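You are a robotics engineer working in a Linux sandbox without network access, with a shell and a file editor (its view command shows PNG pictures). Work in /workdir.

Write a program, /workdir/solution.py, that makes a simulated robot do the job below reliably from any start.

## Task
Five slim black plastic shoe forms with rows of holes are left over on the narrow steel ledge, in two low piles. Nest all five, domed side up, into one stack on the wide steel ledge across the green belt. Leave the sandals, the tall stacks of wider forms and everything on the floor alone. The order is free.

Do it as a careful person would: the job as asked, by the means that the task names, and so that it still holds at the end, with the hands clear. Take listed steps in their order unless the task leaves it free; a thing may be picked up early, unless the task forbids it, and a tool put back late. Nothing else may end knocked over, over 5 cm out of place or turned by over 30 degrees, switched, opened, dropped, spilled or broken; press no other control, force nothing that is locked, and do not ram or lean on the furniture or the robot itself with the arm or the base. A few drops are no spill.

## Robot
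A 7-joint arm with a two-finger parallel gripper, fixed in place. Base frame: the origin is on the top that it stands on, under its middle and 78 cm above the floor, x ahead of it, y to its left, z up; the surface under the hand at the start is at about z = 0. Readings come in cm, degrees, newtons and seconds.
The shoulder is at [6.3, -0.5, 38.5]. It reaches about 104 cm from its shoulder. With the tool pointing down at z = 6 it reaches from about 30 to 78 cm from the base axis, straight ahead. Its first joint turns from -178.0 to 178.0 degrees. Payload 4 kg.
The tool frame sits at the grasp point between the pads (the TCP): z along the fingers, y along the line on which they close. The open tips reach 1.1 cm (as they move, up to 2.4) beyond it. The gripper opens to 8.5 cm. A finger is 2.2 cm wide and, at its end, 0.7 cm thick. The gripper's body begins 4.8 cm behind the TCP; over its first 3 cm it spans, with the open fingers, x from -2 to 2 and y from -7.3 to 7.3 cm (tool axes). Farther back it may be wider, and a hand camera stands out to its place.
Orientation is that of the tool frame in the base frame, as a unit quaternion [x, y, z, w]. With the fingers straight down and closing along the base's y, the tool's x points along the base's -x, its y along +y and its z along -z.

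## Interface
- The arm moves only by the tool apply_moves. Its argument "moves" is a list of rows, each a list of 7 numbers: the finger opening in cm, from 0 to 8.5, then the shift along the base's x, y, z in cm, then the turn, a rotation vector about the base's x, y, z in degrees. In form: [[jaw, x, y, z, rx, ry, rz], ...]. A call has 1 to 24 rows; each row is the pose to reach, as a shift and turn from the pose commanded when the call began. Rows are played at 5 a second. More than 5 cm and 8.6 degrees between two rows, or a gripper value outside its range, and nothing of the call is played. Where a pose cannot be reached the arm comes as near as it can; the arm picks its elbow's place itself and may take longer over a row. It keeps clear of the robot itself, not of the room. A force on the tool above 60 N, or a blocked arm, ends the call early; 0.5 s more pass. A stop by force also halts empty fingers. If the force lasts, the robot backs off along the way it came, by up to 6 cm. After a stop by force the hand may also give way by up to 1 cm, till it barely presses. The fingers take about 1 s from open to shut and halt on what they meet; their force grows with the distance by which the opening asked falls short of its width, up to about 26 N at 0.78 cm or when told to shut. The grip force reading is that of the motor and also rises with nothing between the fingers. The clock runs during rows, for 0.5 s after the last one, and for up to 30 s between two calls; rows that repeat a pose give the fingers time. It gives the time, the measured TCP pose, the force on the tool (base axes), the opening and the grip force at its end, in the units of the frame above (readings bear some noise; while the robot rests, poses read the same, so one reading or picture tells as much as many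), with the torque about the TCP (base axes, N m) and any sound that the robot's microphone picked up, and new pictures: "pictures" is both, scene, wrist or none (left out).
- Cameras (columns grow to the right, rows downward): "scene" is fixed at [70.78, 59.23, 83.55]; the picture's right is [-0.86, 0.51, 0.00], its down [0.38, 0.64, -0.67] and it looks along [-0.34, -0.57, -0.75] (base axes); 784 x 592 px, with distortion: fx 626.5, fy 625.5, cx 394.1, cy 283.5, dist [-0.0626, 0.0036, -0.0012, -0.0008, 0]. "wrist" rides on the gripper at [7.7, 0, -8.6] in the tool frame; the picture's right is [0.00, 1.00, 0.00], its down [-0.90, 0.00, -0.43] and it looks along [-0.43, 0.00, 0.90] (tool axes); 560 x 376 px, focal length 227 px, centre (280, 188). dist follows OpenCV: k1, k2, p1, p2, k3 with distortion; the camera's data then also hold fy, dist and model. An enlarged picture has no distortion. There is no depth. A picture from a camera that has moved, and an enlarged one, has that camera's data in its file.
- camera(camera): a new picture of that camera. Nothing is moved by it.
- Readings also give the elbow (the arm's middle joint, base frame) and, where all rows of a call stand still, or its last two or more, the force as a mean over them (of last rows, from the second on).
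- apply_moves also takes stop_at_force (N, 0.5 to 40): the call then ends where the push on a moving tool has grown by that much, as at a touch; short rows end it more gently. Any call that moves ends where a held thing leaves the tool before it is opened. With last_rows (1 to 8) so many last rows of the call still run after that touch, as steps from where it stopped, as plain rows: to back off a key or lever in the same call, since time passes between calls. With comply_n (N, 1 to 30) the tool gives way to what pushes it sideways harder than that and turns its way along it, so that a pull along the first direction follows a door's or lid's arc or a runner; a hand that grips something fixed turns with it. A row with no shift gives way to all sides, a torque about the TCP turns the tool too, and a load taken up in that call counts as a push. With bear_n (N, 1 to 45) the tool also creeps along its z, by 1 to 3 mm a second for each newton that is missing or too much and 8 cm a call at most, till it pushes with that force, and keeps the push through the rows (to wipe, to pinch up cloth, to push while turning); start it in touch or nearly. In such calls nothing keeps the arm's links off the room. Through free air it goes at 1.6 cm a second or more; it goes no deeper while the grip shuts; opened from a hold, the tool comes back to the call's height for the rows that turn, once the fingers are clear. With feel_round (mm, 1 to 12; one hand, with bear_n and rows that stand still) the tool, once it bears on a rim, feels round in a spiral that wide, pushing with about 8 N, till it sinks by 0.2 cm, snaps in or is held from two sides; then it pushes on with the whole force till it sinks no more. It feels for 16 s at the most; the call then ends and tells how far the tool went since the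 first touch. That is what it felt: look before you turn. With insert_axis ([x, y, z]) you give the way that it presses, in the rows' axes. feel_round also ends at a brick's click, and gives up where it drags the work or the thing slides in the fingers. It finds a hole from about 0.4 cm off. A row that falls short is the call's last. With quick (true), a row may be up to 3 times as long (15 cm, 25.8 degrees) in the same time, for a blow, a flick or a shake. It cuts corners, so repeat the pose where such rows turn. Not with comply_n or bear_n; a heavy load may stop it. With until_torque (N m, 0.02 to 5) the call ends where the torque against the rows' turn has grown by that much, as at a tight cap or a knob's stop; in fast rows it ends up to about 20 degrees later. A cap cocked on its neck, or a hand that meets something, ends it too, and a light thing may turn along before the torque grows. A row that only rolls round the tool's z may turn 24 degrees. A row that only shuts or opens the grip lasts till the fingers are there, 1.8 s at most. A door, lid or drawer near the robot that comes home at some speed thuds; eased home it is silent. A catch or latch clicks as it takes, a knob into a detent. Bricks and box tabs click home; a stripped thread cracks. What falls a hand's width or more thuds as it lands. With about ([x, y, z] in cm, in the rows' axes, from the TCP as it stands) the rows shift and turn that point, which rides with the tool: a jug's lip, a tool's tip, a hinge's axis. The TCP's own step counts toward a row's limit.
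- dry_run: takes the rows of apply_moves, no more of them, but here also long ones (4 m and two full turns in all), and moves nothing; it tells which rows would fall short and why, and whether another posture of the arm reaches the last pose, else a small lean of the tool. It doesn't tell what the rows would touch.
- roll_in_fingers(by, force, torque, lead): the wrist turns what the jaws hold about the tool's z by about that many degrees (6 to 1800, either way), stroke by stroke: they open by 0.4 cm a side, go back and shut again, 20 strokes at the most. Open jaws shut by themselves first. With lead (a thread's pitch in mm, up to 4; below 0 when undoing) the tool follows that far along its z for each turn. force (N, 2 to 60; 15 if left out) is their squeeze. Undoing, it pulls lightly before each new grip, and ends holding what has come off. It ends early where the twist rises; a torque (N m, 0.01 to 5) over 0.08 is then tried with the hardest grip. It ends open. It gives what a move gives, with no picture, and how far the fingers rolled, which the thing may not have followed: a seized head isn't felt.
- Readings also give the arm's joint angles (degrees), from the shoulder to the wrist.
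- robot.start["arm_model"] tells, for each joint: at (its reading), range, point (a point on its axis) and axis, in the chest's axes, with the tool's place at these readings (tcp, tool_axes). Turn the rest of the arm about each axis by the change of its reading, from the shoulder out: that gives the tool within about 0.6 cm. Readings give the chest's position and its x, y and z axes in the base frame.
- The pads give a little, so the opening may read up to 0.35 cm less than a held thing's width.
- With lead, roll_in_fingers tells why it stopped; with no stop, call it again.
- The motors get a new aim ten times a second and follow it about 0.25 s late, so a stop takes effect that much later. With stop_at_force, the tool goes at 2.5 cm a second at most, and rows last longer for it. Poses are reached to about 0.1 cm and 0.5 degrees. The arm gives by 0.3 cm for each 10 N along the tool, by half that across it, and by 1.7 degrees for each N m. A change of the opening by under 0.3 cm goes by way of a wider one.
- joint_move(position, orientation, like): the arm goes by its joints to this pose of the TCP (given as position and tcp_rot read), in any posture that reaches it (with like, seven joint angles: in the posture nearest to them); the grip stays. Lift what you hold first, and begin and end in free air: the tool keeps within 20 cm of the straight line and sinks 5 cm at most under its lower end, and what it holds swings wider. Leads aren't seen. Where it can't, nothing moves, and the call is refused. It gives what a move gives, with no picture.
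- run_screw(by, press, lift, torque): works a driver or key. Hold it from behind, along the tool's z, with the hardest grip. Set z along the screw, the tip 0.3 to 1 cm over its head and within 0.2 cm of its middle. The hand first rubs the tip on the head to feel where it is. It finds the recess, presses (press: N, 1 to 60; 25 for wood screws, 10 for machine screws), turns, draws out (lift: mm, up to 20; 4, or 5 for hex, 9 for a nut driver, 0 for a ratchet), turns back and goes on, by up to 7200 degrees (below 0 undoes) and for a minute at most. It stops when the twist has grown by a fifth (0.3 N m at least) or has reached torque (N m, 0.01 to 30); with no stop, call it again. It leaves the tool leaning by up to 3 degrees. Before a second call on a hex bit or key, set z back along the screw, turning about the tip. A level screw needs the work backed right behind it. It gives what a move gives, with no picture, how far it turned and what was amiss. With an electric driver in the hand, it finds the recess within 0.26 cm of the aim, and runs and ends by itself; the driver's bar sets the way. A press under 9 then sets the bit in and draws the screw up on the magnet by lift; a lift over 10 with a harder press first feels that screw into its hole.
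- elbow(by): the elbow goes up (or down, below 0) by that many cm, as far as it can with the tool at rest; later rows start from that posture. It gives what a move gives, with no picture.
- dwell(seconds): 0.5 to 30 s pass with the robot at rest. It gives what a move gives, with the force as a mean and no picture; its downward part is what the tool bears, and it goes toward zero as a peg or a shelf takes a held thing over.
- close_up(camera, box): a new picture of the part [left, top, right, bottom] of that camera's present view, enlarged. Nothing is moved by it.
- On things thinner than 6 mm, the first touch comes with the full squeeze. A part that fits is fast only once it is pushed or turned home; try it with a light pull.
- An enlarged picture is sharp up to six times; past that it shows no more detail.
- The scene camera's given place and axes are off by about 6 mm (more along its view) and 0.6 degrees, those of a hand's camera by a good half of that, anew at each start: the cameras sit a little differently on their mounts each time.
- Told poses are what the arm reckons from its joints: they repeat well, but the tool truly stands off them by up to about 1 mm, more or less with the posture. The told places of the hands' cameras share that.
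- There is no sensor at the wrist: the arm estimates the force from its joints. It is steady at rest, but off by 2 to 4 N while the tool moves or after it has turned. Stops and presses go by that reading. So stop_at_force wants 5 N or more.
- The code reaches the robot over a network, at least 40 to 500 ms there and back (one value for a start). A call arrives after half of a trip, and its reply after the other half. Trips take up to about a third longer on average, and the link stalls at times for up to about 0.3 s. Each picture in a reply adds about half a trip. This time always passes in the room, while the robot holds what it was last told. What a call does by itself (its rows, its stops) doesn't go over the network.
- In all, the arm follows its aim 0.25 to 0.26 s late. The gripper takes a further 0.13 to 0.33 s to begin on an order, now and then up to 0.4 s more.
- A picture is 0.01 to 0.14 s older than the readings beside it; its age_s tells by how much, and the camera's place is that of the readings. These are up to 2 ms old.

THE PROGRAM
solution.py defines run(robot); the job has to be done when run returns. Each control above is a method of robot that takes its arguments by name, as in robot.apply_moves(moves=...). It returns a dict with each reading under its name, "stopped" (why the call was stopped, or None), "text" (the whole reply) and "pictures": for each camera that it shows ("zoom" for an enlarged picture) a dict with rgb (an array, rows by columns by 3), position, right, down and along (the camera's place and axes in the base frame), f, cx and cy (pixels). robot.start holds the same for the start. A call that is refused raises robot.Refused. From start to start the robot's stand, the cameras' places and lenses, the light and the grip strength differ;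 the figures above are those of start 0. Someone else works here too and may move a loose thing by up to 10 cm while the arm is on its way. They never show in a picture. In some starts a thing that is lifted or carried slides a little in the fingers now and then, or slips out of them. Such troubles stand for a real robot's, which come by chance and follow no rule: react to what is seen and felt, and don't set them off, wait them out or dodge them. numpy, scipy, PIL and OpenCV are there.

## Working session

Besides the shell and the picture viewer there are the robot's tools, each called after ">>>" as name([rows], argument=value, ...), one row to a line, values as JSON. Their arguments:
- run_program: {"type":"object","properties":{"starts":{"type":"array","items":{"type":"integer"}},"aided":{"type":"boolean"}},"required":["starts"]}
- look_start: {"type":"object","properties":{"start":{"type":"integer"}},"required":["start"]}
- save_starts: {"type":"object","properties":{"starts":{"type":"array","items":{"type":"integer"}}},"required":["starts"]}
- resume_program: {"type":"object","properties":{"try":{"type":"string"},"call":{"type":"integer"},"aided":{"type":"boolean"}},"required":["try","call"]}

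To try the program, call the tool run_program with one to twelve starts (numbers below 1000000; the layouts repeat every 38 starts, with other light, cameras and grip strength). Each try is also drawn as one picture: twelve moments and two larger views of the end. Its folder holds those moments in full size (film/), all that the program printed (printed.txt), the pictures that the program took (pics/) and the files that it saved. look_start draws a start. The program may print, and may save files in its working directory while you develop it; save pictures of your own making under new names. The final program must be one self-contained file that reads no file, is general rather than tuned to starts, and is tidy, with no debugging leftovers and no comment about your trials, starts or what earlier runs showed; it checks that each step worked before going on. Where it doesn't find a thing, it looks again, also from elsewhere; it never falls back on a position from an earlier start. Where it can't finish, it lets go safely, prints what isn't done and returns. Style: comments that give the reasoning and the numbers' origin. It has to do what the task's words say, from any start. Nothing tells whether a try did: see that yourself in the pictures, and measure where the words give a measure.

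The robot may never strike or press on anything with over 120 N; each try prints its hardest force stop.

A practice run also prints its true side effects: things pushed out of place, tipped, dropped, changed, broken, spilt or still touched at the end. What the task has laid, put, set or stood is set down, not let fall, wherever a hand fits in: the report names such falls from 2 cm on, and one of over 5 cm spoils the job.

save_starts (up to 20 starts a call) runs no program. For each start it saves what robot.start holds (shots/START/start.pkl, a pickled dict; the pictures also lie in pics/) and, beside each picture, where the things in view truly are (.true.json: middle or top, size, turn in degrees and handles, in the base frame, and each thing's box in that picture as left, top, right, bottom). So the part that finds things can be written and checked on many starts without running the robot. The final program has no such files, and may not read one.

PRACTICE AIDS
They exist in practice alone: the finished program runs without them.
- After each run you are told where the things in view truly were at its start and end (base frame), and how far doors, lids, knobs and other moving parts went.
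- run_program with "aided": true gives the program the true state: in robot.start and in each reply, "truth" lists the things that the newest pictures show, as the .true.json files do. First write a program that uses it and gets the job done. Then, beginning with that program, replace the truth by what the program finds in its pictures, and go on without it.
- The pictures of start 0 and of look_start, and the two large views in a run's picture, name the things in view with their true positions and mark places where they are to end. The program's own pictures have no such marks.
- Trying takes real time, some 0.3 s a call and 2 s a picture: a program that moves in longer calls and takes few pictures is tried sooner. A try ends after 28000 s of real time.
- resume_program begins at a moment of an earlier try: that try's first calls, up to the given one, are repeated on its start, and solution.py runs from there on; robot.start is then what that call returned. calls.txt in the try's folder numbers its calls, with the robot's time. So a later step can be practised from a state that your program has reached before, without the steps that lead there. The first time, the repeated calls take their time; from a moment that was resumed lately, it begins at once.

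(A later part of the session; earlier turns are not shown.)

```bash
cd /workdir; cat dev/parts/p5.py
```

```text
# ---------------------------------------------------------------- the job

# The grip, in the form's frame: at its widest part, with the finger tips just under its rim.
# Lower forms stay behind then, and the pads press on the rim, not on the sloping wall.
GRIP = np.array([0, -1.8, 1.3])
RIM_WIDTH = 7.4
ASTRIDE = 2.5               # at this opening the finger tips sit on both sides of a dome's ridge
WEDGED = 5.4                # and at this one halfway down its walls
STAND_OFF = 9.5             # this far back from a grip, the open tips are higher than a sandal


def finger_tips(opening):
    """The tips' inner corners in the tool frame; they reach 1.1 cm when open and 2.4 cm when shut."""
    return np.array(tool_box((-1.1, 1.1), (-opening / 2, opening / 2), (2.4 - 1.3 * (opening / OPEN) ** 2,)))


def grip_pose(pile):
    """The tool pose that takes a pile's top form: the fingers close across it, and come from
    as nearly above as the arm's reach allows. None if that would be over 35 degrees off."""
    place = pile.place + pile.axes @ (GRIP + pile.rise * UP)
    choices = pile.axes @ hand(90) @ rotation(np.arange(-70, 71)[:, None] * [0, 1, 0])
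    for axes in sorted(choices[choices[:, 2, 2] < -np.cos(np.radians(35))], key=lambda axes: axes[2, 2]):
        raised = place - UP * min((place + finger_tips(RIM_WIDTH) @ axes.T)[:, 2].min(), 0)
        if in_reach(raised, axes) and in_reach(raised - STAND_OFF * axes[:, 2], axes):
            return raised, axes
    return None


def dome_pose(pile):
    """The tool pose with the finger tips on the middle of a pile's dome."""
    top = pile.middle + (1.2 + pile.rise / 2) * UP       # the ridge runs 1.2 cm over a form's middle
    return leaned(top, top + finger_tips(ASTRIDE)[0, 2] * UP, hand(pile.heading))


def pose_with(held, form):
    """The tool pose that puts a held form (given in the tool frame) at a pose."""
    axes = form.axes @ held.axes.T
    return form.place - axes @ held.place, axes


class Job:
    def __init__(self, robot):
        self.arm = Arm(robot)
        self.mount = np.zeros(6)
        self.piles = []         # all forms that are known and not in the hand
        self.bench = None
        self.given_up = []      # places of forms that the hand can't get at
        self.doubts = 0         # how often in a row a picture spoke against nesting

    # ------------------------------------------------------------ what is where

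    def swap(self, old, new):
        self.piles = self.besides(old) + ([new] if new else [])
        return new

    def besides(self, pile):
        return [other for other in self.piles if other is not pile]

    @property
    def stack(self):
        return max(filter(self.bench.suits_stack, self.piles), default=None,
                   key=lambda pile: (pile.count, self.bench.wide[cell_of(pile.place)]))

    @property
    def done(self):
        return any(pile.count == FORMS and self.bench.wide[cell_of(pile.points())].min() > 0 for pile in self.piles)

    @property
    def missing(self):
        return FORMS - sum(pile.count for pile in self.piles)

    def in_hand(self, held):
        return Pile(self.arm.place + self.arm.axes @ held.place, self.arm.axes @ held.axes)

    # ------------------------------------------------------------ looking

    def look(self, place, axes):
        self.arm.travel(place, axes, picture=True)
        return View(self.arm.reply, self.mount)

    def look_at(self, target, distance, side=180, slant=10):
        """Look at a place with the camera that far from it and slanting by that much, toward
        the bearing that is side degrees round from the outward one."""
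        target = np.r_[target[:2], 2.0]
        heading = azimuth(target) + side
        axes = hand(heading, (slant - CAMERA_TILT) * unit(heading))
        sight = np.r_[np.sin(np.radians(slant)) * unit(heading), -np.cos(np.radians(slant))]
        place, axes = leaned(target, target - distance * sight - axes @ CAMERA, axes)
        place[2] = max(place[2], HIGH - 2)
        return self.look(*leaned(place, place, axes))

    def look_round(self, target):
        """Three views of a place: slanting from its right, from above, and slanting from its left."""
        return [self.look_at(target, 32, side, slant) for side, slant in ((90, 40), (180, 10), (270, 40))]

    def sweep(self, azimuths):
        """Views from high up, in turn from nearer and from farther out."""
        rings = ((50, 15), (66, 25))
        return [self.look(np.r_[AXIS + radius * unit(angle), 48], hand(angle + 180, lean * unit(angle)))
                for k, angle in enumerate(azimuths) for radius, lean in [rings[k % 2]]]

    def survey(self):
        """Map the bench, find the piles, and choose the stack's place."""
        side = np.sign(azimuth(self.arm.place)) or 1
        views = self.sweep(side * np.linspace(50, -50, 5))
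        self.bench = Bench(views)
        found = find_piles(views, self.bench.narrow > -3, [])
        if len(found) < 2:
            views += self.sweep(side * np.linspace(-90, 90, 8))
            found = find_piles(views, self.bench.narrow > -3, [])
        for pile in found:
            if all(apart(pile.place, other.place) > 5 for other in self.piles):
                self.sort_out(pile.place)
        if not self.piles:
            raise Unfinished("no slim form is seen on the narrow ledge")
        for view in views:
            view.set_mount(self.mount)
        self.bench.update(views, self.piles)

    def calibrate(self, views, pile):
        """One pile seen from three sides tells how the camera sits on its mount."""
        mount = np.zeros(6)
        pile = count_by_sight(views, fit(views, count_by_sight(views, pile), UNCOUNTED, mount=mount))
        pile = fit(views, pile, STANDING, mount=mount, reach=0.6)
        # All three views have to agree, or the pile was hidden or moved between them.
        if support(pile, views=3) > NEAT:
            self.mount = mount
        for view in views:
            view.set_mount(self.mount)

    def sort_out(self, place):
        """Find out anew what lies round a place."""
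        views = self.look_round(place)
        old = [pile for pile in self.piles if apart(pile.place, place) < 14]
        self.piles = [pile for pile in self.piles if pile not in old]
        region = (np.linalg.norm(CELLS[..., :2] - place[:2], axis=-1) < 18) & self.bench.ground
        # The newest picture comes first, in case something was moved meanwhile.
        guesses = find_piles(views[::-1], region, self.piles) + old
        for guess in guesses:
            if not self.mount.any():
                self.calibrate(views, guess)
            pile = count_by_sight(views, Pile.standing(guess.middle, guess.heading))
            if support(pile) > NEAT and all(apart(pile.place, other.place) > 5 for other in self.piles):
                self.piles.append(pile)
        spots = [guess.middle * [1, 1, 0] for guess in guesses if all(apart(guess.place, pile.place) > 2 for pile in self.piles)]
        for spot in spots + sorted(dark_spots(views[1], region), key=lambda spot: apart(spot, place))[:4]:
            if self.missing > 0:
                self.piles += explain(views, spot, self.piles)

    def search_bench(self):
        """Look all over the bench for forms that aren't accounted for, then again from other
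        places, and at last closely at every dark thing."""
        views, tried = [], []
        for azimuths in (np.linspace(-50, 50, 5), np.linspace(90, -90, 8)):
            if self.missing > 0:
                views += self.sweep(azimuths)
                for pile in find_piles(views[-len(azimuths):], self.bench.ground, self.piles):
                    self.sort_out(pile.place)
        region = self.bench.ground & (distance_to(self.bench.sandals) > 1) & (RADIUS > 36)
        for spot in [spot for view in views[:5] for spot in dark_spots(view, region)]:
            if self.missing > 0 and all(apart(spot, other) > 10 for other in tried + [pile.place for pile in self.piles]):
                tried.append(spot)
                self.sort_out(spot)

    def close_look(self, pile):
        """Look at a pile from just over it, till it is where the hand expects it.
        Returns it as seen, or None if it isn't there."""
        others = self.besides(pile)
        for _ in range(4):
            place, axes = dome_pose(pile)
            view = self.look(place - 5 * axes[:, 2], axes)
            seen = fit([view], pile, STANDING, others)
            if support(seen) < SURE:
                seen = find_standing(view, pile.place, 12, pile.count, STANDING)
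                if support(seen) < SURE or any(apart(seen.place, other.place) < 5 for other in others):
                    return None
            if self.swap(pile, seen).offset_from(pile) < 0.7:
                return seen
            pile = seen
        return None

    # ------------------------------------------------------------ handling

    def touch(self, pile, opening=ASTRIDE):
        """Rest the finger tips astride a pile's dome. Returns the pile with the rise that their
        height tells, or None if they meet nothing."""
        arm = self.arm
        place, axes = dome_pose(pile)
        arm.fingers(opening)
        arm.move([(place + (FORMS * PITCH - pile.rise) * UP, axes)])
        if not arm.feel(place - (pile.rise + 1.0 + 0.3 * opening) * UP):
            return None
        x, y, z = ((arm.place + finger_tips(opening) @ arm.axes.T - pile.place) @ pile.axes).T
        return Pile(pile.place, pile.axes, (z - dome_height(x, y)).min())

    def lift_off(self):
        """Take the hand up and away from what it touches, and only then open it wide."""
        arm = self.arm
        arm.move([(arm.place - 5 * arm.axes[:, 2], arm.axes)])
        arm.fingers(OPEN)

    def count_by_touch(self, pile):
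        """A pile's height tells its count more surely than any picture. Returns it counted and
        seen once more, or None."""
        pile = self.close_look(pile)
        if pile is None:
            return None
        felt = self.touch(pile)
        self.lift_off()
        if felt is None or felt.count > FORMS:
            return None
        return self.close_look(self.swap(pile, pile.with_count(felt.count)))

    def slide(self, pile, shift):
        """Slide a pile over the bench by its dome, which takes less room and reach than a grip.
        Wedged between the tips it follows every way; where that doesn't fit, they press on its ridge."""
        arm = self.arm
        for opening in (WEDGED, ASTRIDE):
            felt = self.touch(pile, opening)
            if felt and (opening == ASTRIDE or arm.place[2] < dome_pose(pile)[0][2] - 0.7):
                arm.rise(-0.25)     # the arm gives by 0.3 cm for each 10 N
                end, axes = dome_pose(pile.shifted(shift))
                arm.move([(end + arm.place - dome_pose(pile)[0], axes)], step=0.7, stop_at_force=20)
                break
            arm.rise(3)
        self.lift_off()

    def bring_out(self, pile):
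        """Slide a pile that is hemmed in, or lies too far out for its heading, to where it can be gripped."""
        upright = Pile.standing(pile.middle, pile.heading, pile.count)
        for shift in self.bench.ways_out(upright, self.besides(pile)):
            # With 2 cm of reach to spare, since it won't follow the fingers exactly.
            if grip_pose(upright.shifted(shift + np.r_[2 * unit(azimuth(pile.place + shift)), 0])):
                self.slide(pile, shift)
                return self.sort_out(pile.place + shift / 2)
        raise Unfinished("a form lies where the hand can't grip it")

    def pick(self, pile):
        """Grip a pile's top form. Returns its pose in the tool frame, or None."""
        arm = self.arm
        place, axes = grip_pose(pile)
        arm.travel(place - STAND_OFF * axes[:, 2], axes)
        # Beside a form that lies askew the tips may come to rest on the one below, and grip it higher up.
        slack = 0.5 if pile.stands else 1.6
        if arm.feel(place, step=0.5):
            if np.linalg.norm(arm.place - place) > slack:
                return None
            arm.rise(0.35)      # open tips reach 0.35 cm less far than gripping ones
        elif pile.count == 1 and pile.stands:
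            arm.feel(place - 1.4 * UP, step=0.15)       # the belt lies lower than the ledges
            arm.rise(0.35)
        arm.fingers(SHUT)
        if not -slack < arm.width - RIM_WIDTH < 0.4:
            arm.fingers(OPEN)
            return None
        self.swap(pile, pile.with_count(pile.count - 1) if pile.count > 1 else None)
        offset = arm.axes.T @ (pile.place + pile.rise * pile.axes[:, 2] - arm.place)
        return Pile(offset * [1, 0, 1], arm.axes.T @ pile.axes)     # the fingers centre it

    def carry(self, held, goal):
        """Carry the held form to over a goal. On the way its toe points at the arm, so that it
        can be gripped again wherever it may come to lie."""
        arm, start = self.arm, self.in_hand(held)
        way = self.bench.route(start.place, goal.place, self.piles)
        first = arm.reply["joint angles"][6]
        first += wrap(start.heading - azimuth(start.place) - 180 - first)
        last = wrap(goal.heading - azimuth(goal.place) - 180)
        run = np.linspace(0, 1, len(way))
        turning = min(25 / len(way), 0.5)       # each of the two turns takes 25 cm of the way
        sides = first * (1 - run / turning).clip(0) + last * (1 - (1 - run) / turning).clip(0)
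        poses = [(arm.place + UP * max(way[0, 2] - start.points()[:, 2].min(), 0), arm.axes)]
        for k in [*range(2, len(way) - 1, 2), len(way) - 1]:
            form = Pile.standing(way[k], azimuth(way[k]) + 180 + sides[k]).shifted(way[k, 2] * UP)
            place, axes = leaned(form.place, *pose_with(held, form))
            lowest = (place + held.points() @ axes.T)[:, 2].min()
            poses.append((place + UP * (way[k, 2] - lowest), axes))
        return arm.move(poses, step=3)

    def nest(self, held, stack):
        """Bring the held form over the stack from its toe, open rear first: that way it passes
        2 cm over its seat and needn't be lifted over the dome. Tells whether it is seated."""
        arm = self.arm

        def over(ahead, height):
            return pose_with(held, Pile(stack.place + stack.axes @ [0, ahead, stack.rise + PITCH + height], stack.axes))

        if not arm.move([over(AHEAD, 2), over(12, 2)], step=2, picture=True):
            return False
        # One picture shows whether the form has slid in the fingers, and whether the stack was moved.
        view, expected = View(arm.reply, self.mount), self.in_hand(held)
        form = fit([view], expected, HELD, [stack], reach=1.0)
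        seen = fit([view], stack, HELD * (STANDING > 0), [expected], reach=1.0)
        fine = (support(form) > 0.7 and form.offset_from(expected) < 0.9
                and support(seen, least=14) > 0.7 and apart(seen.place, stack.place) < 0.5)
        # After two fresh grips in vain it is the picture that is poor; the touch below still checks.
        self.doubts = 0 if fine else self.doubts + 1
        if fine or self.doubts > 2:
            # 0.25 cm past the middle, the toe's inside guides it down.
            if not arm.move([over(-0.25, 2)], step=2):
                return False
            if self.lower() and arm.place[2] < over(0, 0.35)[0][2]:
                return True
            if not (arm.holding and arm.move([over(-0.25, 2)])):
                return False
        arm.move([over(AHEAD, 2)], step=2)
        return False

    def lower(self):
        """Lower the held form till it bears on something. Tells whether it is still held."""
        self.arm.feel(self.arm.place * [1, 1, 0])
        return self.arm.holding

    def let_go(self):
        """Set down whatever is still held, and clear the hand without sweeping anything aside."""
        arm = self.arm
        if arm.holding:
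            self.lower()
        arm.fingers(min(arm.width + 1.5, OPEN))
        self.lift_off()

    def fetch(self, pile, goal):
        """Get a pile's top form into the hand. Returns its pose there, or None after a step that
        makes the next try more likely to work."""
        # Things may have been moved: see the place where the way crosses the belt, and the pile's.
        way = self.bench.route(pile.place, goal.place, self.besides(pile))
        crossing = way[np.argmax(self.bench.belt[cell_of(way)])]
        views = [self.look_at(place, 45, slant=0) for place in (crossing, pile.place)]
        self.arm.raise_elbow()
        before = pile
        if pile.stands:
            pile = self.count_by_touch(pile)
            if pile is None:
                return self.sort_out(before.place)
        self.bench.update(views, self.piles + [before], slant=0.6)
        neighbours = self.besides(pile) if pile.stands else []
        if self.bench.room(neighbours)[cell_of(pile.middle)] < OPEN_RADIUS or not grip_pose(pile):
            return self.bring_out(pile)
        held = self.pick(pile)
        if held is None:
            self.lift_off()
            self.sort_out(pile.place)
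        return held

    def deliver(self, held, goal, stack):
        """Set the held form down on the stack or, without one, at the goal, and see what came of it."""
        arm = self.arm
        if self.carry(held, goal) and (self.nest(held, stack) if stack else self.lower()):
            arm.fingers(OPEN)
            self.lift_off()
            grown = self.swap(stack, stack.with_count(stack.count + 1) if stack else goal)
            seen = self.count_by_touch(grown)
            if seen and support(seen) > NEAT and seen.count == grown.count < FORMS:
                return
        else:
            self.let_go()
        self.sort_out(arm.place)

    def move_one(self, loose):
        """Take one of the loose forms toward the stack: any that lies askew, else the nearest."""
        stack = self.stack
        if stack:
            goal = Pile(stack.place + AHEAD * stack.axes[:, 1], stack.axes)
        else:
            goal = self.bench.bare_place(loose[0].place, [pile for pile in self.piles if pile.count > 1], True)
        total = self.bench.ways_from(goal.place, self.piles)[0]
        pile = min(loose, key=lambda pile: (pile.stands, total[cell_of(pile.place)]))
        try:
            held = self.fetch(pile, goal)
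        except Unfinished as reason:
            print("Left a form where it lies:", reason)
            self.given_up.append(pile.place)
            return self.let_go()
        if held:
            if self.bench.room(self.piles)[cell_of(goal.place)] < LOAD_RADIUS:
                goal, stack = self.bench.bare_place(self.arm.place, self.piles + [goal], False), None
            self.deliver(held, goal, stack)

    def work(self):
        self.survey()
        unfound = 0
        for _ in range(8 * FORMS):
            if self.missing > unfound:
                self.search_bench()
            unfound = self.missing
            stack = self.stack
            loose = [pile for pile in self.besides(stack) if all(apart(pile.place, place) > 4 for place in self.given_up)]
            if self.done or not loose:
                break
            self.move_one(loose)
        if not self.done:
            raise Unfinished(f"{self.stack.count if self.stack else 0} of {FORMS} forms are nested on the wide ledge, "
                             f"and {max(self.missing, 0)} can't be found")


def run(robot):
    job = Job(robot)
    try:
        job.work()
        print("Done: five forms are nested on the wide ledge.")
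    except Unfinished as reason:
        print("Not done:", reason)
        with suppress(Unfinished):
            job.let_go()
```

```bash
cd /workdir; cat dev/parts/devtail.py dev/build.sh dev/res.py dev/lg.py; ls dev dev/parts runs
```

```text
# ---- development only
import pickle, traceback, time
_LOG = []; _REC = []
def _slim(r): return [t for t in r.get('truth') or [] if t['name'].startswith('slim')]
def _d(p):
    if isinstance(p, Pile): return 'P(%.1f,%.1f,%.1f h%.0f t%.0f n%.2f s%.2f)' % (*p.place, p.heading, np.degrees(np.arccos(np.clip(p.axes[2,2],-1,1))), p.rise/PITCH+1, support(p) if p.tally is not None else 0)
    if isinstance(p, (list, tuple)): return '[' + ' '.join(_d(q) for q in p) + ']'
    if isinstance(p, np.ndarray): return str(p.round(1).tolist()) if p.size < 7 else 'arr'
    if isinstance(p, View): return 'view'
    return str(p)
class _Proxy:
    def __init__(s, robot): s.r = robot; s.start = robot.start; s.Refused = robot.Refused; s.n = 0
    def __getattr__(s, name):
        def call(**k):
            r = getattr(s.r, name)(**k); s.n += 1
            q = dict(r); q['pictures'] = {c: dict(p, rgb=cv2.imencode('.png', p['rgb'])[1]) for c, p in (r.get('pictures') or {}).items()}
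            _REC.append((name, k, q))
            if 'position' in r:
                _LOG.append('      #%d %s%s t%.1f p%s w%.2f f%s J7 %.0f el%s %s%s %s' % (s.n, name[:5], len(k.get('moves', [])), r['clock'], r['position'], r['gripper_width'], r['contact_force'], r['joint angles'][6], np.round(r['elbow']).tolist(), 'PIC ' if r.get('pictures') else '', (r['stopped'] or '')[:70],
                    ' '.join('(%.1f,%.1f,%.1f y%.0f t%.0f)' % (*t['centre'], t['yaw'], t['tilt']) for t in _slim(r)) if r.get('pictures') else ''))
            return r
        return call
def _trace(name):
    f = getattr(Job, name)
    def g(self, *a, **k):
        _LOG.append('> %s %s' % (name, _d(a)))
        out = f(self, *a, **k)
        _LOG.append('< %s %s | %s' % (name, _d(out), _d(self.piles)) + (' mount ' + str(self.mount.round(2)) if name == 'calibrate' else ''))
        _COUNT[name] = _COUNT.get(name, 0) + 1
        return out
    setattr(Job, name, g)
_COUNT = {}
for _n in [n for n, f in vars(Job).items() if callable(f) and n not in ('__init__', 'look', 'look_at', 'look_round', 'sweep', 'swap', 'work', 'besides', 'in_hand', 'lower', 'lift_off')]: _trace(_n)
_run = run
def run(robot):
    p = _Proxy(robot)
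    try: _run(p)
    except Exception: _LOG.append(traceback.format_exc()); print(traceback.format_exc()[-500:])
    print('calls', p.n, {k: v for k, v in _COUNT.items() if k in ('pick', 'sort_out', 'slide', 'let_go')}, 'lost', sum('left the tool' in (r.get('stopped') or '') for _, _, r in _REC))
    open('log.txt', 'w').write('\n'.join(_LOG) + '\n'); pickle.dump(_REC, open('rec.pkl', 'wb'))
#!/bin/bash
cd /workdir/dev/parts
cat p1.py p2.py p3.py p4.py p5.py > /workdir/solution.py
[ "$1" = final ] || cat $2 devtail.py >> /workdir/solution.py
python3 -c "import ast;ast.parse(open('/workdir/solution.py').read())"; wc -l /workdir/solution.py
import sys,glob,pickle,os,re
import numpy as np
for d in sorted(sum([glob.glob(f'/workdir/runs/{a}*') for a in sys.argv[1:]],[])):
    rec=pickle.load(open(d+'/rec.pkl','rb')); pr=open(d+'/printed.txt').read().strip().split('\n')
    T=[[t for t in r.get('truth') or [] if t['name'].startswith('slim')] for _,_,r in rec if r.get('pictures')]
    last=max(T[-3:],key=len); last.sort(key=lambda t:t['centre'][2])
    h=np.radians(last[0]['yaw']+90) if last else 0; ax=np.array([[np.sin(h),-np.cos(h)],[np.cos(h),np.sin(h)]])
    print(os.path.basename(d),'|',pr[-2][:30],pr[-1][6:],'|',' '.join('(%.1f %.1f z%.1f y%.0f t%.0f)'%(*(ax@np.subtract(t['centre'][:2],last[0]['centre'][:2])),t['centre'][2],t['yaw']-last[0]['yaw'],t['tilt']) for t in last))
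import sys,re
run=sys.argv[1]; a=int(sys.argv[2]) if len(sys.argv)>2 else 0; b=int(sys.argv[3]) if len(sys.argv)>3 else 9999
full=len(sys.argv)>4
n=0; last=None
for l in open(f'/workdir/runs/{run}/log.txt'):
    l=l.rstrip(); m=re.match(r'\s+#(\d+)',l)
    if m: n=int(m.group(1))
    if not a<=n<=b: continue
    if m:
        l=re.sub(r' el\[[^\]]*\]| f\[[^\]]*\]','',l.strip()); l=re.sub(r'stopped in row (\d+): the force on.*?(aske?d? |ask )',r'TOUCH\1 ',l)
        t=re.findall(r'\([^()]* t-?\d+\)',l); l=re.sub(r'\s*\([^()]* t-?\d+\)','',l)
        new=[x for x in t if x not in (last or [])]
        if t: last=t
        if full or new or 'left the' in l or 'blocked' in l: print(' ',l[:130],' '.join(new))
    elif full or re.match(r'< (sort_out|pick|calibrate|touch|search_bench)',l) or 'None |' in l and 'close_look' in l or 'False' in l or not l[:1] in '<>':
        print(l[:230] if not full else l.split('|')[0][:150] if not l.startswith('< sort') else l[:230])
dev:
M.npy
build.sh
calibtest.py
devlib.py
drops.py
e1.py
e2.py
e3.py
e4.py
e5.py
e6.py
explib.py
fitshape.py
fitshape2.py
fitshape3.py
fitshape4.py
lg.py
lib2.py
parts
parts_v1
res.py
shape.npy
shape3.npy
t1.py
t2.py
t3.py
t4.py
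t5.py
t6.py

dev/parts:
devtail.py
m0.py
p1.py
p2.py
p3.py
p4.py
p5.py
x1.py

runs:
003_start0
004_start0
005_start0
005_start1
005_start2
005_start3
006_start0
006_start2
007_start0
007_start2
007_start4
007_start5
008_start10
008_start11
008_start12
008_start13
008_start14
008_start6
008_start7
008_start8
008_start9
009_start1
009_start3
010_start0
010_start15
010_start16
010_start17
010_start18
010_start2
010_start4
010_start5
011_start3
012_start3
013_start3
014_start3
015_start0
015_start1
015_start17
015_start18
015_start2
015_start5
016_start0
016_start1
016_start17
016_start2
```

```bash
cd /workdir; grep -E '^[<>] ' runs/016_start1/log.txt | cut -c1-260 | head -150
```

```text
> survey []
> sort_out [[42.7, 40.9, 0.0]]
> calibrate [[view view view] P(42.4,40.6,0.0 h-57 t0 n3.20 s1.00)]
< calibrate None | [] mount [-0.28  0.12  0.42 -0.02 -0.1  -0.03]
< sort_out None | [P(42.7,40.6,0.0 h-57 t0 n3.00 s0.99)]
> sort_out [[56.8, 58.0, 0.0]]
< sort_out None | [P(42.7,40.6,0.0 h-57 t0 n3.00 s0.99) P(56.7,57.3,0.0 h2 t0 n2.00 s0.99)]
< survey None | [P(42.7,40.6,0.0 h-57 t0 n3.00 s0.99) P(56.7,57.3,0.0 h2 t0 n2.00 s0.99)]
> move_one [[P(42.7,40.6,0.0 h-57 t0 n3.00 s0.99) P(56.7,57.3,0.0 h2 t0 n2.00 s0.99)]]
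> fetch [P(42.7,40.6,0.0 h-57 t0 n3.00 s0.99) P(65.0,-10.0,0.0 h170 t0 n1.00 s0.00)]
> count_by_touch [P(42.7,40.6,0.0 h-57 t0 n3.00 s0.99)]
> close_look [P(42.7,40.6,0.0 h-57 t0 n3.00 s0.99)]
< close_look P(42.7,40.5,0.0 h-57 t0 n3.00 s1.00) | [P(56.7,57.3,0.0 h2 t0 n2.00 s0.99) P(42.7,40.5,0.0 h-57 t0 n3.00 s1.00)]
> touch [P(42.7,40.5,0.0 h-57 t0 n3.00 s1.00)]
< touch P(42.7,40.5,0.0 h-57 t0 n3.13 s0.00) | [P(56.7,57.3,0.0 h2 t0 n2.00 s0.99) P(42.7,40.5,0.0 h-57 t0 n3.00 s1.00)]
> close_look [P(42.7,40.5,0.0 h-57 t0 n3.00 s0.00)]
< close_look P(42.7,40.6,0.0 h-57 t0 n3.00 s1.00) | [P(56.7,57.3,0.0 h2 t0 n2.00 s0.99) P(42.7,40.6,0.0 h-57 t0 n3.00 s1.00)]
< count_by_touch P(42.7,40.6,0.0 h-57 t0 n3.00 s1.00) | [P(56.7,57.3,0.0 h2 t0 n2.00 s0.99) P(42.7,40.6,0.0 h-57 t0 n3.00 s1.00)]
> pick [P(42.7,40.6,0.0 h-57 t0 n3.00 s1.00)]
< pick P(-1.8,0.0,1.3 h180 t180 n1.00 s0.00) | [P(56.7,57.3,0.0 h2 t0 n2.00 s0.99) P(42.7,40.6,0.0 h-57 t0 n2.00 s0.00)]
< fetch P(-1.8,0.0,1.3 h180 t180 n1.00 s0.00) | [P(56.7,57.3,0.0 h2 t0 n2.00 s0.99) P(42.7,40.6,0.0 h-57 t0 n2.00 s0.00)]
> deliver [P(-1.8,0.0,1.3 h180 t180 n1.00 s0.00) P(65.0,-10.0,0.0 h170 t0 n1.00 s0.00) None]
> carry [P(-1.8,0.0,1.3 h180 t180 n1.00 s0.00) P(65.0,-10.0,0.0 h170 t0 n1.00 s0.00)]
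< carry True | [P(56.7,57.3,0.0 h2 t0 n2.00 s0.99) P(42.7,40.6,0.0 h-57 t0 n2.00 s0.00)]
> count_by_touch [P(65.0,-10.0,0.0 h170 t0 n1.00 s0.00)]
> close_look [P(65.0,-10.0,0.0 h170 t0 n1.00 s0.00)]
< close_look P(65.1,-9.9,0.0 h170 t0 n1.00 s1.00) | [P(56.7,57.3,0.0 h2 t0 n2.00 s0.99) P(42.7,40.6,0.0 h-57 t0 n2.00 s0.00) P(65.1,-9.9,0.0 h170 t0 n1.00 s1.00)]
> touch [P(65.1,-9.9,0.0 h170 t0 n1.00 s1.00)]
< touch P(65.1,-9.9,0.0 h170 t0 n1.10 s0.00) | [P(56.7,57.3,0.0 h2 t0 n2.00 s0.99) P(42.7,40.6,0.0 h-57 t0 n2.00 s0.00) P(65.1,-9.9,0.0 h170 t0 n1.00 s1.00)]
> close_look [P(65.1,-9.9,0.0 h170 t0 n1.00 s0.00)]
< close_look P(65.1,-9.9,0.0 h170 t0 n1.00 s1.00) | [P(56.7,57.3,0.0 h2 t0 n2.00 s0.99) P(42.7,40.6,0.0 h-57 t0 n2.00 s0.00) P(65.1,-9.9,0.0 h170 t0 n1.00 s1.00)]
< count_by_touch P(65.1,-9.9,0.0 h170 t0 n1.00 s1.00) | [P(56.7,57.3,0.0 h2 t0 n2.00 s0.99) P(42.7,40.6,0.0 h-57 t0 n2.00 s0.00) P(65.1,-9.9,0.0 h170 t0 n1.00 s1.00)]
< deliver None | [P(56.7,57.3,0.0 h2 t0 n2.00 s0.99) P(42.7,40.6,0.0 h-57 t0 n2.00 s0.00) P(65.1,-9.9,0.0 h170 t0 n1.00 s1.00)]
< move_one None | [P(56.7,57.3,0.0 h2 t0 n2.00 s0.99) P(42.7,40.6,0.0 h-57 t0 n2.00 s0.00) P(65.1,-9.9,0.0 h170 t0 n1.00 s1.00)]
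> move_one [[P(56.7,57.3,0.0 h2 t0 n2.00 s0.99) P(42.7,40.6,0.0 h-57 t0 n2.00 s0.00)]]
> fetch [P(42.7,40.6,0.0 h-57 t0 n2.00 s0.00) P(49.8,-7.3,0.0 h170 t0 n1.00 s0.00)]
> count_by_touch [P(42.7,40.6,0.0 h-57 t0 n2.00 s0.00)]
> close_look [P(42.7,40.6,0.0 h-57 t0 n2.00 s0.00)]
< close_look P(42.8,40.6,0.0 h-57 t0 n2.00 s0.99) | [P(56.7,57.3,0.0 h2 t0 n2.00 s0.99) P(65.1,-9.9,0.0 h170 t0 n1.00 s1.00) P(42.8,40.6,0.0 h-57 t0 n2.00 s0.99)]
> touch [P(42.8,40.6,0.0 h-57 t0 n2.00 s0.99)]
< touch P(42.8,40.6,0.0 h-57 t0 n2.14 s0.00) | [P(56.7,57.3,0.0 h2 t0 n2.00 s0.99) P(65.1,-9.9,0.0 h170 t0 n1.00 s1.00) P(42.8,40.6,0.0 h-57 t0 n2.00 s0.99)]
> close_look [P(42.8,40.6,0.0 h-57 t0 n2.00 s0.00)]
< close_look P(42.8,40.6,0.0 h-57 t0 n2.00 s0.99) | [P(56.7,57.3,0.0 h2 t0 n2.00 s0.99) P(65.1,-9.9,0.0 h170 t0 n1.00 s1.00) P(42.8,40.6,0.0 h-57 t0 n2.00 s0.99)]
< count_by_touch P(42.8,40.6,0.0 h-57 t0 n2.00 s0.99) | [P(56.7,57.3,0.0 h2 t0 n2.00 s0.99) P(65.1,-9.9,0.0 h170 t0 n1.00 s1.00) P(42.8,40.6,0.0 h-57 t0 n2.00 s0.99)]
> pick [P(42.8,40.6,0.0 h-57 t0 n2.00 s0.99)]
< pick P(-1.8,0.0,1.3 h180 t180 n1.00 s0.00) | [P(56.7,57.3,0.0 h2 t0 n2.00 s0.99) P(65.1,-9.9,0.0 h170 t0 n1.00 s1.00) P(42.8,40.6,0.0 h-57 t0 n1.00 s0.00)]
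< fetch P(-1.8,0.0,1.3 h180 t180 n1.00 s0.00) | [P(56.7,57.3,0.0 h2 t0 n2.00 s0.99) P(65.1,-9.9,0.0 h170 t0 n1.00 s1.00) P(42.8,40.6,0.0 h-57 t0 n1.00 s0.00)]
> deliver [P(-1.8,0.0,1.3 h180 t180 n1.00 s0.00) P(49.8,-7.3,0.0 h170 t0 n1.00 s0.00) P(65.1,-9.9,0.0 h170 t0 n1.00 s1.00)]
> carry [P(-1.8,0.0,1.3 h180 t180 n1.00 s0.00) P(49.8,-7.3,0.0 h170 t0 n1.00 s0.00)]
< carry True | [P(56.7,57.3,0.0 h2 t0 n2.00 s0.99) P(65.1,-9.9,0.0 h170 t0 n1.00 s1.00) P(42.8,40.6,0.0 h-57 t0 n1.00 s0.00)]
> nest [P(-1.8,0.0,1.3 h180 t180 n1.00 s0.00) P(65.1,-9.9,0.0 h170 t0 n1.00 s1.00)]
< nest True | [P(56.7,57.3,0.0 h2 t0 n2.00 s0.99) P(65.1,-9.9,0.0 h170 t0 n1.00 s1.00) P(42.8,40.6,0.0 h-57 t0 n1.00 s0.00)]
> count_by_touch [P(65.1,-9.9,0.0 h170 t0 n2.00 s0.00)]
> close_look [P(65.1,-9.9,0.0 h170 t0 n2.00 s0.00)]
< close_look P(65.5,-10.0,0.0 h170 t0 n2.00 s0.97) | [P(56.7,57.3,0.0 h2 t0 n2.00 s0.99) P(42.8,40.6,0.0 h-57 t0 n1.00 s0.00) P(65.5,-10.0,0.0 h170 t0 n2.00 s0.97)]
> touch [P(65.5,-10.0,0.0 h170 t0 n2.00 s0.97)]
< touch P(65.5,-10.0,0.0 h170 t0 n2.09 s0.00) | [P(56.7,57.3,0.0 h2 t0 n2.00 s0.99) P(42.8,40.6,0.0 h-57 t0 n1.00 s0.00) P(65.5,-10.0,0.0 h170 t0 n2.00 s0.97)]
> close_look [P(65.5,-10.0,0.0 h170 t0 n2.00 s0.00)]
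< close_look P(65.5,-10.0,0.0 h171 t0 n2.00 s0.97) | [P(56.7,57.3,0.0 h2 t0 n2.00 s0.99) P(42.8,40.6,0.0 h-57 t0 n1.00 s0.00) P(65.5,-10.0,0.0 h171 t0 n2.00 s0.97)]
< count_by_touch P(65.5,-10.0,0.0 h171 t0 n2.00 s0.97) | [P(56.7,57.3,0.0 h2 t0 n2.00 s0.99) P(42.8,40.6,0.0 h-57 t0 n1.00 s0.00) P(65.5,-10.0,0.0 h171 t0 n2.00 s0.97)]
< deliver None | [P(56.7,57.3,0.0 h2 t0 n2.00 s0.99) P(42.8,40.6,0.0 h-57 t0 n1.00 s0.00) P(65.5,-10.0,0.0 h171 t0 n2.00 s0.97)]
< move_one None | [P(56.7,57.3,0.0 h2 t0 n2.00 s0.99) P(42.8,40.6,0.0 h-57 t0 n1.00 s0.00) P(65.5,-10.0,0.0 h171 t0 n2.00 s0.97)]
> move_one [[P(56.7,57.3,0.0 h2 t0 n2.00 s0.99) P(42.8,40.6,0.0 h-57 t0 n1.00 s0.00)]]
> fetch [P(42.8,40.6,0.0 h-57 t0 n1.00 s0.00) P(50.2,-7.5,0.0 h171 t0 n1.00 s0.00)]
> count_by_touch [P(42.8,40.6,0.0 h-57 t0 n1.00 s0.00)]
> close_look [P(42.8,40.6,0.0 h-57 t0 n1.00 s0.00)]
< close_look P(42.9,40.6,0.0 h-57 t0 n1.00 s0.95) | [P(56.7,57.3,0.0 h2 t0 n2.00 s0.99) P(65.5,-10.0,0.0 h171 t0 n2.00 s0.97) P(42.9,40.6,0.0 h-57 t0 n1.00 s0.95)]
> touch [P(42.9,40.6,0.0 h-57 t0 n1.00 s0.95)]
< touch P(42.9,40.6,0.0 h-57 t0 n1.05 s0.00) | [P(56.7,57.3,0.0 h2 t0 n2.00 s0.99) P(65.5,-10.0,0.0 h171 t0 n2.00 s0.97) P(42.9,40.6,0.0 h-57 t0 n1.00 s0.95)]
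> close_look [P(42.9,40.6,0.0 h-57 t0 n1.00 s0.00)]
< close_look P(42.9,40.7,0.0 h-57 t0 n1.00 s0.95) | [P(56.7,57.3,0.0 h2 t0 n2.00 s0.99) P(65.5,-10.0,0.0 h171 t0 n2.00 s0.97) P(42.9,40.7,0.0 h-57 t0 n1.00 s0.95)]
< count_by_touch P(42.9,40.7,0.0 h-57 t0 n1.00 s0.95) | [P(56.7,57.3,0.0 h2 t0 n2.00 s0.99) P(65.5,-10.0,0.0 h171 t0 n2.00 s0.97) P(42.9,40.7,0.0 h-57 t0 n1.00 s0.95)]
> pick [P(42.9,40.7,0.0 h-57 t0 n1.00 s0.95)]
< pick P(-1.8,-0.0,1.6 h180 t180 n1.00 s0.00) | [P(56.7,57.3,0.0 h2 t0 n2.00 s0.99) P(65.5,-10.0,0.0 h171 t0 n2.00 s0.97)]
< fetch P(-1.8,-0.0,1.6 h180 t180 n1.00 s0.00) | [P(56.7,57.3,0.0 h2 t0 n2.00 s0.99) P(65.5,-10.0,0.0 h171 t0 n2.00 s0.97)]
> deliver [P(-1.8,-0.0,1.6 h180 t180 n1.00 s0.00) P(50.2,-7.5,0.0 h171 t0 n1.00 s0.00) P(65.5,-10.0,0.0 h171 t0 n2.00 s0.97)]
> carry [P(-1.8,-0.0,1.6 h180 t180 n1.00 s0.00) P(50.2,-7.5,0.0 h171 t0 n1.00 s0.00)]
< carry True | [P(56.7,57.3,0.0 h2 t0 n2.00 s0.99) P(65.5,-10.0,0.0 h171 t0 n2.00 s0.97)]
> nest [P(-1.8,-0.0,1.6 h180 t180 n1.00 s0.00) P(65.5,-10.0,0.0 h171 t0 n2.00 s0.97)]
< nest True | [P(56.7,57.3,0.0 h2 t0 n2.00 s0.99) P(65.5,-10.0,0.0 h171 t0 n2.00 s0.97)]
> count_by_touch [P(65.5,-10.0,0.0 h171 t0 n3.00 s0.00)]
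> close_look [P(65.5,-10.0,0.0 h171 t0 n3.00 s0.00)]
< close_look P(66.0,-10.1,0.0 h170 t0 n3.00 s1.00) | [P(56.7,57.3,0.0 h2 t0 n2.00 s0.99) P(66.0,-10.1,0.0 h170 t0 n3.00 s1.00)]
> touch [P(66.0,-10.1,0.0 h170 t0 n3.00 s1.00)]
< touch P(66.0,-10.1,0.0 h170 t0 n3.02 s0.00) | [P(56.7,57.3,0.0 h2 t0 n2.00 s0.99) P(66.0,-10.1,0.0 h170 t0 n3.00 s1.00)]
> close_look [P(66.0,-10.1,0.0 h170 t0 n3.00 s0.00)]
< close_look P(66.0,-10.1,0.0 h170 t0 n3.00 s0.97) | [P(56.7,57.3,0.0 h2 t0 n2.00 s0.99) P(66.0,-10.1,0.0 h170 t0 n3.00 s0.97)]
< count_by_touch P(66.0,-10.1,0.0 h170 t0 n3.00 s0.97) | [P(56.7,57.3,0.0 h2 t0 n2.00 s0.99) P(66.0,-10.1,0.0 h170 t0 n3.00 s0.97)]
< deliver None | [P(56.7,57.3,0.0 h2 t0 n2.00 s0.99) P(66.0,-10.1,0.0 h170 t0 n3.00 s0.97)]
< move_one None | [P(56.7,57.3,0.0 h2 t0 n2.00 s0.99) P(66.0,-10.1,0.0 h170 t0 n3.00 s0.97)]
> move_one [[P(56.7,57.3,0.0 h2 t0 n2.00 s0.99)]]
> fetch [P(56.7,57.3,0.0 h2 t0 n2.00 s0.99) P(50.7,-7.5,0.0 h170 t0 n1.00 s0.00)]
> count_by_touch [P(56.7,57.3,0.0 h2 t0 n2.00 s0.99)]
> close_look [P(56.7,57.3,0.0 h2 t0 n2.00 s0.99)]
< close_look P(56.7,57.4,0.0 h2 t0 n2.00 s0.99) | [P(66.0,-10.1,0.0 h170 t0 n3.00 s0.97) P(56.7,57.4,0.0 h2 t0 n2.00 s0.99)]
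> touch [P(56.7,57.4,0.0 h2 t0 n2.00 s0.99)]
< touch P(56.7,57.4,0.0 h2 t0 n1.99 s0.00) | [P(66.0,-10.1,0.0 h170 t0 n3.00 s0.97) P(56.7,57.4,0.0 h2 t0 n2.00 s0.99)]
> close_look [P(56.7,57.4,0.0 h2 t0 n2.00 s0.00)]
< close_look P(56.7,57.5,0.0 h2 t0 n2.00 s0.96) | [P(66.0,-10.1,0.0 h170 t0 n3.00 s0.97) P(56.7,57.5,0.0 h2 t0 n2.00 s0.96)]
< count_by_touch P(56.7,57.5,0.0 h2 t0 n2.00 s0.96) | [P(66.0,-10.1,0.0 h170 t0 n3.00 s0.97) P(56.7,57.5,0.0 h2 t0 n2.00 s0.96)]
> pick [P(56.7,57.5,0.0 h2 t0 n2.00 s0.96)]
< pick P(-1.6,0.0,1.6 h-180 t169 n1.00 s0.00) | [P(66.0,-10.1,0.0 h170 t0 n3.00 s0.97) P(56.7,57.5,0.0 h2 t0 n1.00 s0.00)]
< fetch P(-1.6,0.0,1.6 h-180 t169 n1.00 s0.00) | [P(66.0,-10.1,0.0 h170 t0 n3.00 s0.97) P(56.7,57.5,0.0 h2 t0 n1.00 s0.00)]
> deliver [P(-1.6,0.0,1.6 h-180 t169 n1.00 s0.00) P(50.7,-7.5,0.0 h170 t0 n1.00 s0.00) P(66.0,-10.1,0.0 h170 t0 n3.00 s0.97)]
> carry [P(-1.6,0.0,1.6 h-180 t169 n1.00 s0.00) P(50.7,-7.5,0.0 h170 t0 n1.00 s0.00)]
< carry True | [P(66.0,-10.1,0.0 h170 t0 n3.00 s0.97) P(56.7,57.5,0.0 h2 t0 n1.00 s0.00)]
> nest [P(-1.6,0.0,1.6 h-180 t169 n1.00 s0.00) P(66.0,-10.1,0.0 h170 t0 n3.00 s0.97)]
< nest False | [P(66.0,-10.1,0.0 h170 t0 n3.00 s0.97) P(56.7,57.5,0.0 h2 t0 n1.00 s0.00)]
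> let_go []
< let_go None | [P(66.0,-10.1,0.0 h170 t0 n3.00 s0.97) P(56.7,57.5,0.0 h2 t0 n1.00 s0.00)]
> sort_out [[53.5, -8.0, 6.6]]
< sort_out None | [P(56.7,57.5,0.0 h2 t0 n1.00 s0.00) P(50.9,-7.5,0.0 h171 t0 n1.00 s0.92) P(66.0,-10.1,0.0 h170 t0 n3.00 s1.00)]
< deliver None | [P(56.7,57.5,0.0 h2 t0 n1.00 s0.00) P(50.9,-7.5,0.0 h171 t0 n1.00 s0.92) P(66.0,-10.1,0.0 h170 t0 n3.00 s1.00)]
< move_one None | [P(56.7,57.5,0.0 h2 t0 n1.00 s0.00) P(50.9,-7.5,0.0 h171 t0 n1.00 s0.92) P(66.0,-10.1,0.0 h170 t0 n3.00 s1.00)]
> move_one [[P(56.7,57.5,0.0 h2 t0 n1.00 s0.00) P(50.9,-7.5,0.0 h171 t0 n1.00 s0.92)]]
> fetch [P(50.9,-7.5,0.0 h171 t0 n1.00 s0.92) P(50.7,-7.5,0.0 h170 t0 n1.00 s0.00)]
> count_by_touch [P(50.9,-7.5,0.0 h171 t0 n1.00 s0.92)]
> close_look [P(50.9,-7.5,0.0 h171 t0 n1.00 s0.92)]
< close_look P(50.9,-7.6,0.0 h172 t0 n1.00 s0.91) | [P(56.7,57.5,0.0 h2 t0 n1.00 s0.00) P(66.0,-10.1,0.0 h170 t0 n3.00 s1.00) P(50.9,-7.6,0.0 h172 t0 n1.00 s0.91)]
> touch [P(50.9,-7.6,0.0 h172 t0 n1.00 s0.91)]
< touch P(50.9,-7.6,0.0 h172 t0 n1.15 s0.00) | [P(56.7,57.5,0.0 h2 t0 n1.00 s0.00) P(66.0,-10.1,0.0 h170 t0 n3.00 s1.00) P(50.9,-7.6,0.0 h172 t0 n1.00 s0.91)]
> close_look [P(50.9,-7.6,0.0 h172 t0 n1.00 s0.00)]
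< close_look P(50.8,-7.6,0.0 h172 t0 n1.00 s0.93) | [P(56.7,57.5,0.0 h2 t0 n1.00 s0.00) P(66.0,-10.1,0.0 h170 t0 n3.00 s1.00) P(50.8,-7.6,0.0 h172 t0 n1.00 s0.93)]
< count_by_touch P(50.8,-7.6,0.0 h172 t0 n1.00 s0.93) | [P(56.7,57.5,0.0 h2 t0 n1.00 s0.00) P(66.0,-10.1,0.0 h170 t0 n3.00 s1.00) P(50.8,-7.6,0.0 h172 t0 n1.00 s0.93)]
> pick [P(50.8,-7.6,0.0 h172 t0 n1.00 s0.93)]
< pick P(-1.9,-0.0,1.5 h180 t179 n1.00 s0.00) | [P(56.7,57.5,0.0 h2 t0 n1.00 s0.00) P(66.0,-10.1,0.0 h170 t0 n3.00 s1.00)]
< fetch P(-1.9,-0.0,1.5 h180 t179 n1.00 s0.00) | [P(56.7,57.5,0.0 h2 t0 n1.00 s0.00) P(66.0,-10.1,0.0 h170 t0 n3.00 s1.00)]
> deliver [P(-1.9,-0.0,1.5 h180 t179 n1.00 s0.00) P(50.7,-7.5,0.0 h170 t0 n1.00 s0.00) P(66.0,-10.1,0.0 h170 t0 n3.00 s1.00)]
> carry [P(-1.9,-0.0,1.5 h180 t179 n1.00 s0.00) P(50.7,-7.5,0.0 h170 t0 n1.00 s0.00)]
< carry True | [P(56.7,57.5,0.0 h2 t0 n1.00 s0.00) P(66.0,-10.1,0.0 h170 t0 n3.00 s1.00)]
> nest [P(-1.9,-0.0,1.5 h180 t179 n1.00 s0.00) P(66.0,-10.1,0.0 h170 t0 n3.00 s1.00)]
< nest True | [P(56.7,57.5,0.0 h2 t0 n1.00 s0.00) P(66.0,-10.1,0.0 h170 t0 n3.00 s1.00)]
> count_by_touch [P(66.0,-10.1,0.0 h170 t0 n4.00 s0.00)]
> close_look [P(66.0,-10.1,0.0 h170 t0 n4.00 s0.00)]
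< close_look P(66.4,-10.1,0.0 h168 t0 n4.00 s0.85) | [P(56.7,57.5,0.0 h2 t0 n1.00 s0.00) P(66.4,-10.1,0.0 h168 t0 n4.00 s0.85)]
> touch [P(66.4,-10.1,0.0 h168 t0 n4.00 s0.85)]
< touch P(66.4,-10.1,0.0 h168 t0 n3.89 s0.00) | [P(56.7,57.5,0.0 h2 t0 n1.00 s0.00) P(66.4,-10.1,0.0 h168 t0 n4.00 s0.85)]
> close_look [P(66.4,-10.1,0.0 h168 t0 n4.00 s0.00)]
< close_look P(66.6,-10.1,0.0 h168 t0 n4.00 s0.86) | [P(56.7,57.5,0.0 h2 t0 n1.00 s0.00) P(66.6,-10.1,0.0 h168 t0 n4.00 s0.86)]
< count_by_touch P(66.6,-10.1,0.0 h168 t0 n4.00 s0.86) | [P(56.7,57.5,0.0 h2 t0 n1.00 s0.00) P(66.6,-10.1,0.0 h168 t0 n4.00 s0.86)]
> sort_out [[66.4, -10.1, 12.7]]
< sort_out None | [P(56.7,57.5,0.0 h2 t0 n1.00 s0.00) P(66.7,-10.1,0.0 h169 t0 n2.00 s1.00) P(66.2,-10.0,1.7 h168 t0 n1.00 s1.00)]
< deliver None | [P(56.7,57.5,0.0 h2 t0 n1.00 s0.00) P(66.7,-10.1,0.0 h169 t0 n2.00 s1.00) P(66.2,-10.0,1.7 h168 t0 n1.00 s1.00)]
< move_one None | [P(56.7,57.5,0.0 h2 t0 n1.00 s0.00) P(66.7,-10.1,0.0 h169 t0 n2.00 s1.00) P(66.2,-10.0,1.7 h168 t0 n1.00 s1.00)]
> search_bench []
> let_go []
< let_go None | [P(56.7,57.5,0.0 h2 t0 n1.00 s0.00) P(66.7,-10.1,0.0 h169 t0 n2.00 s1.00) P(66.2,-10.0,1.7 h168 t0 n1.00 s1.00)]
```

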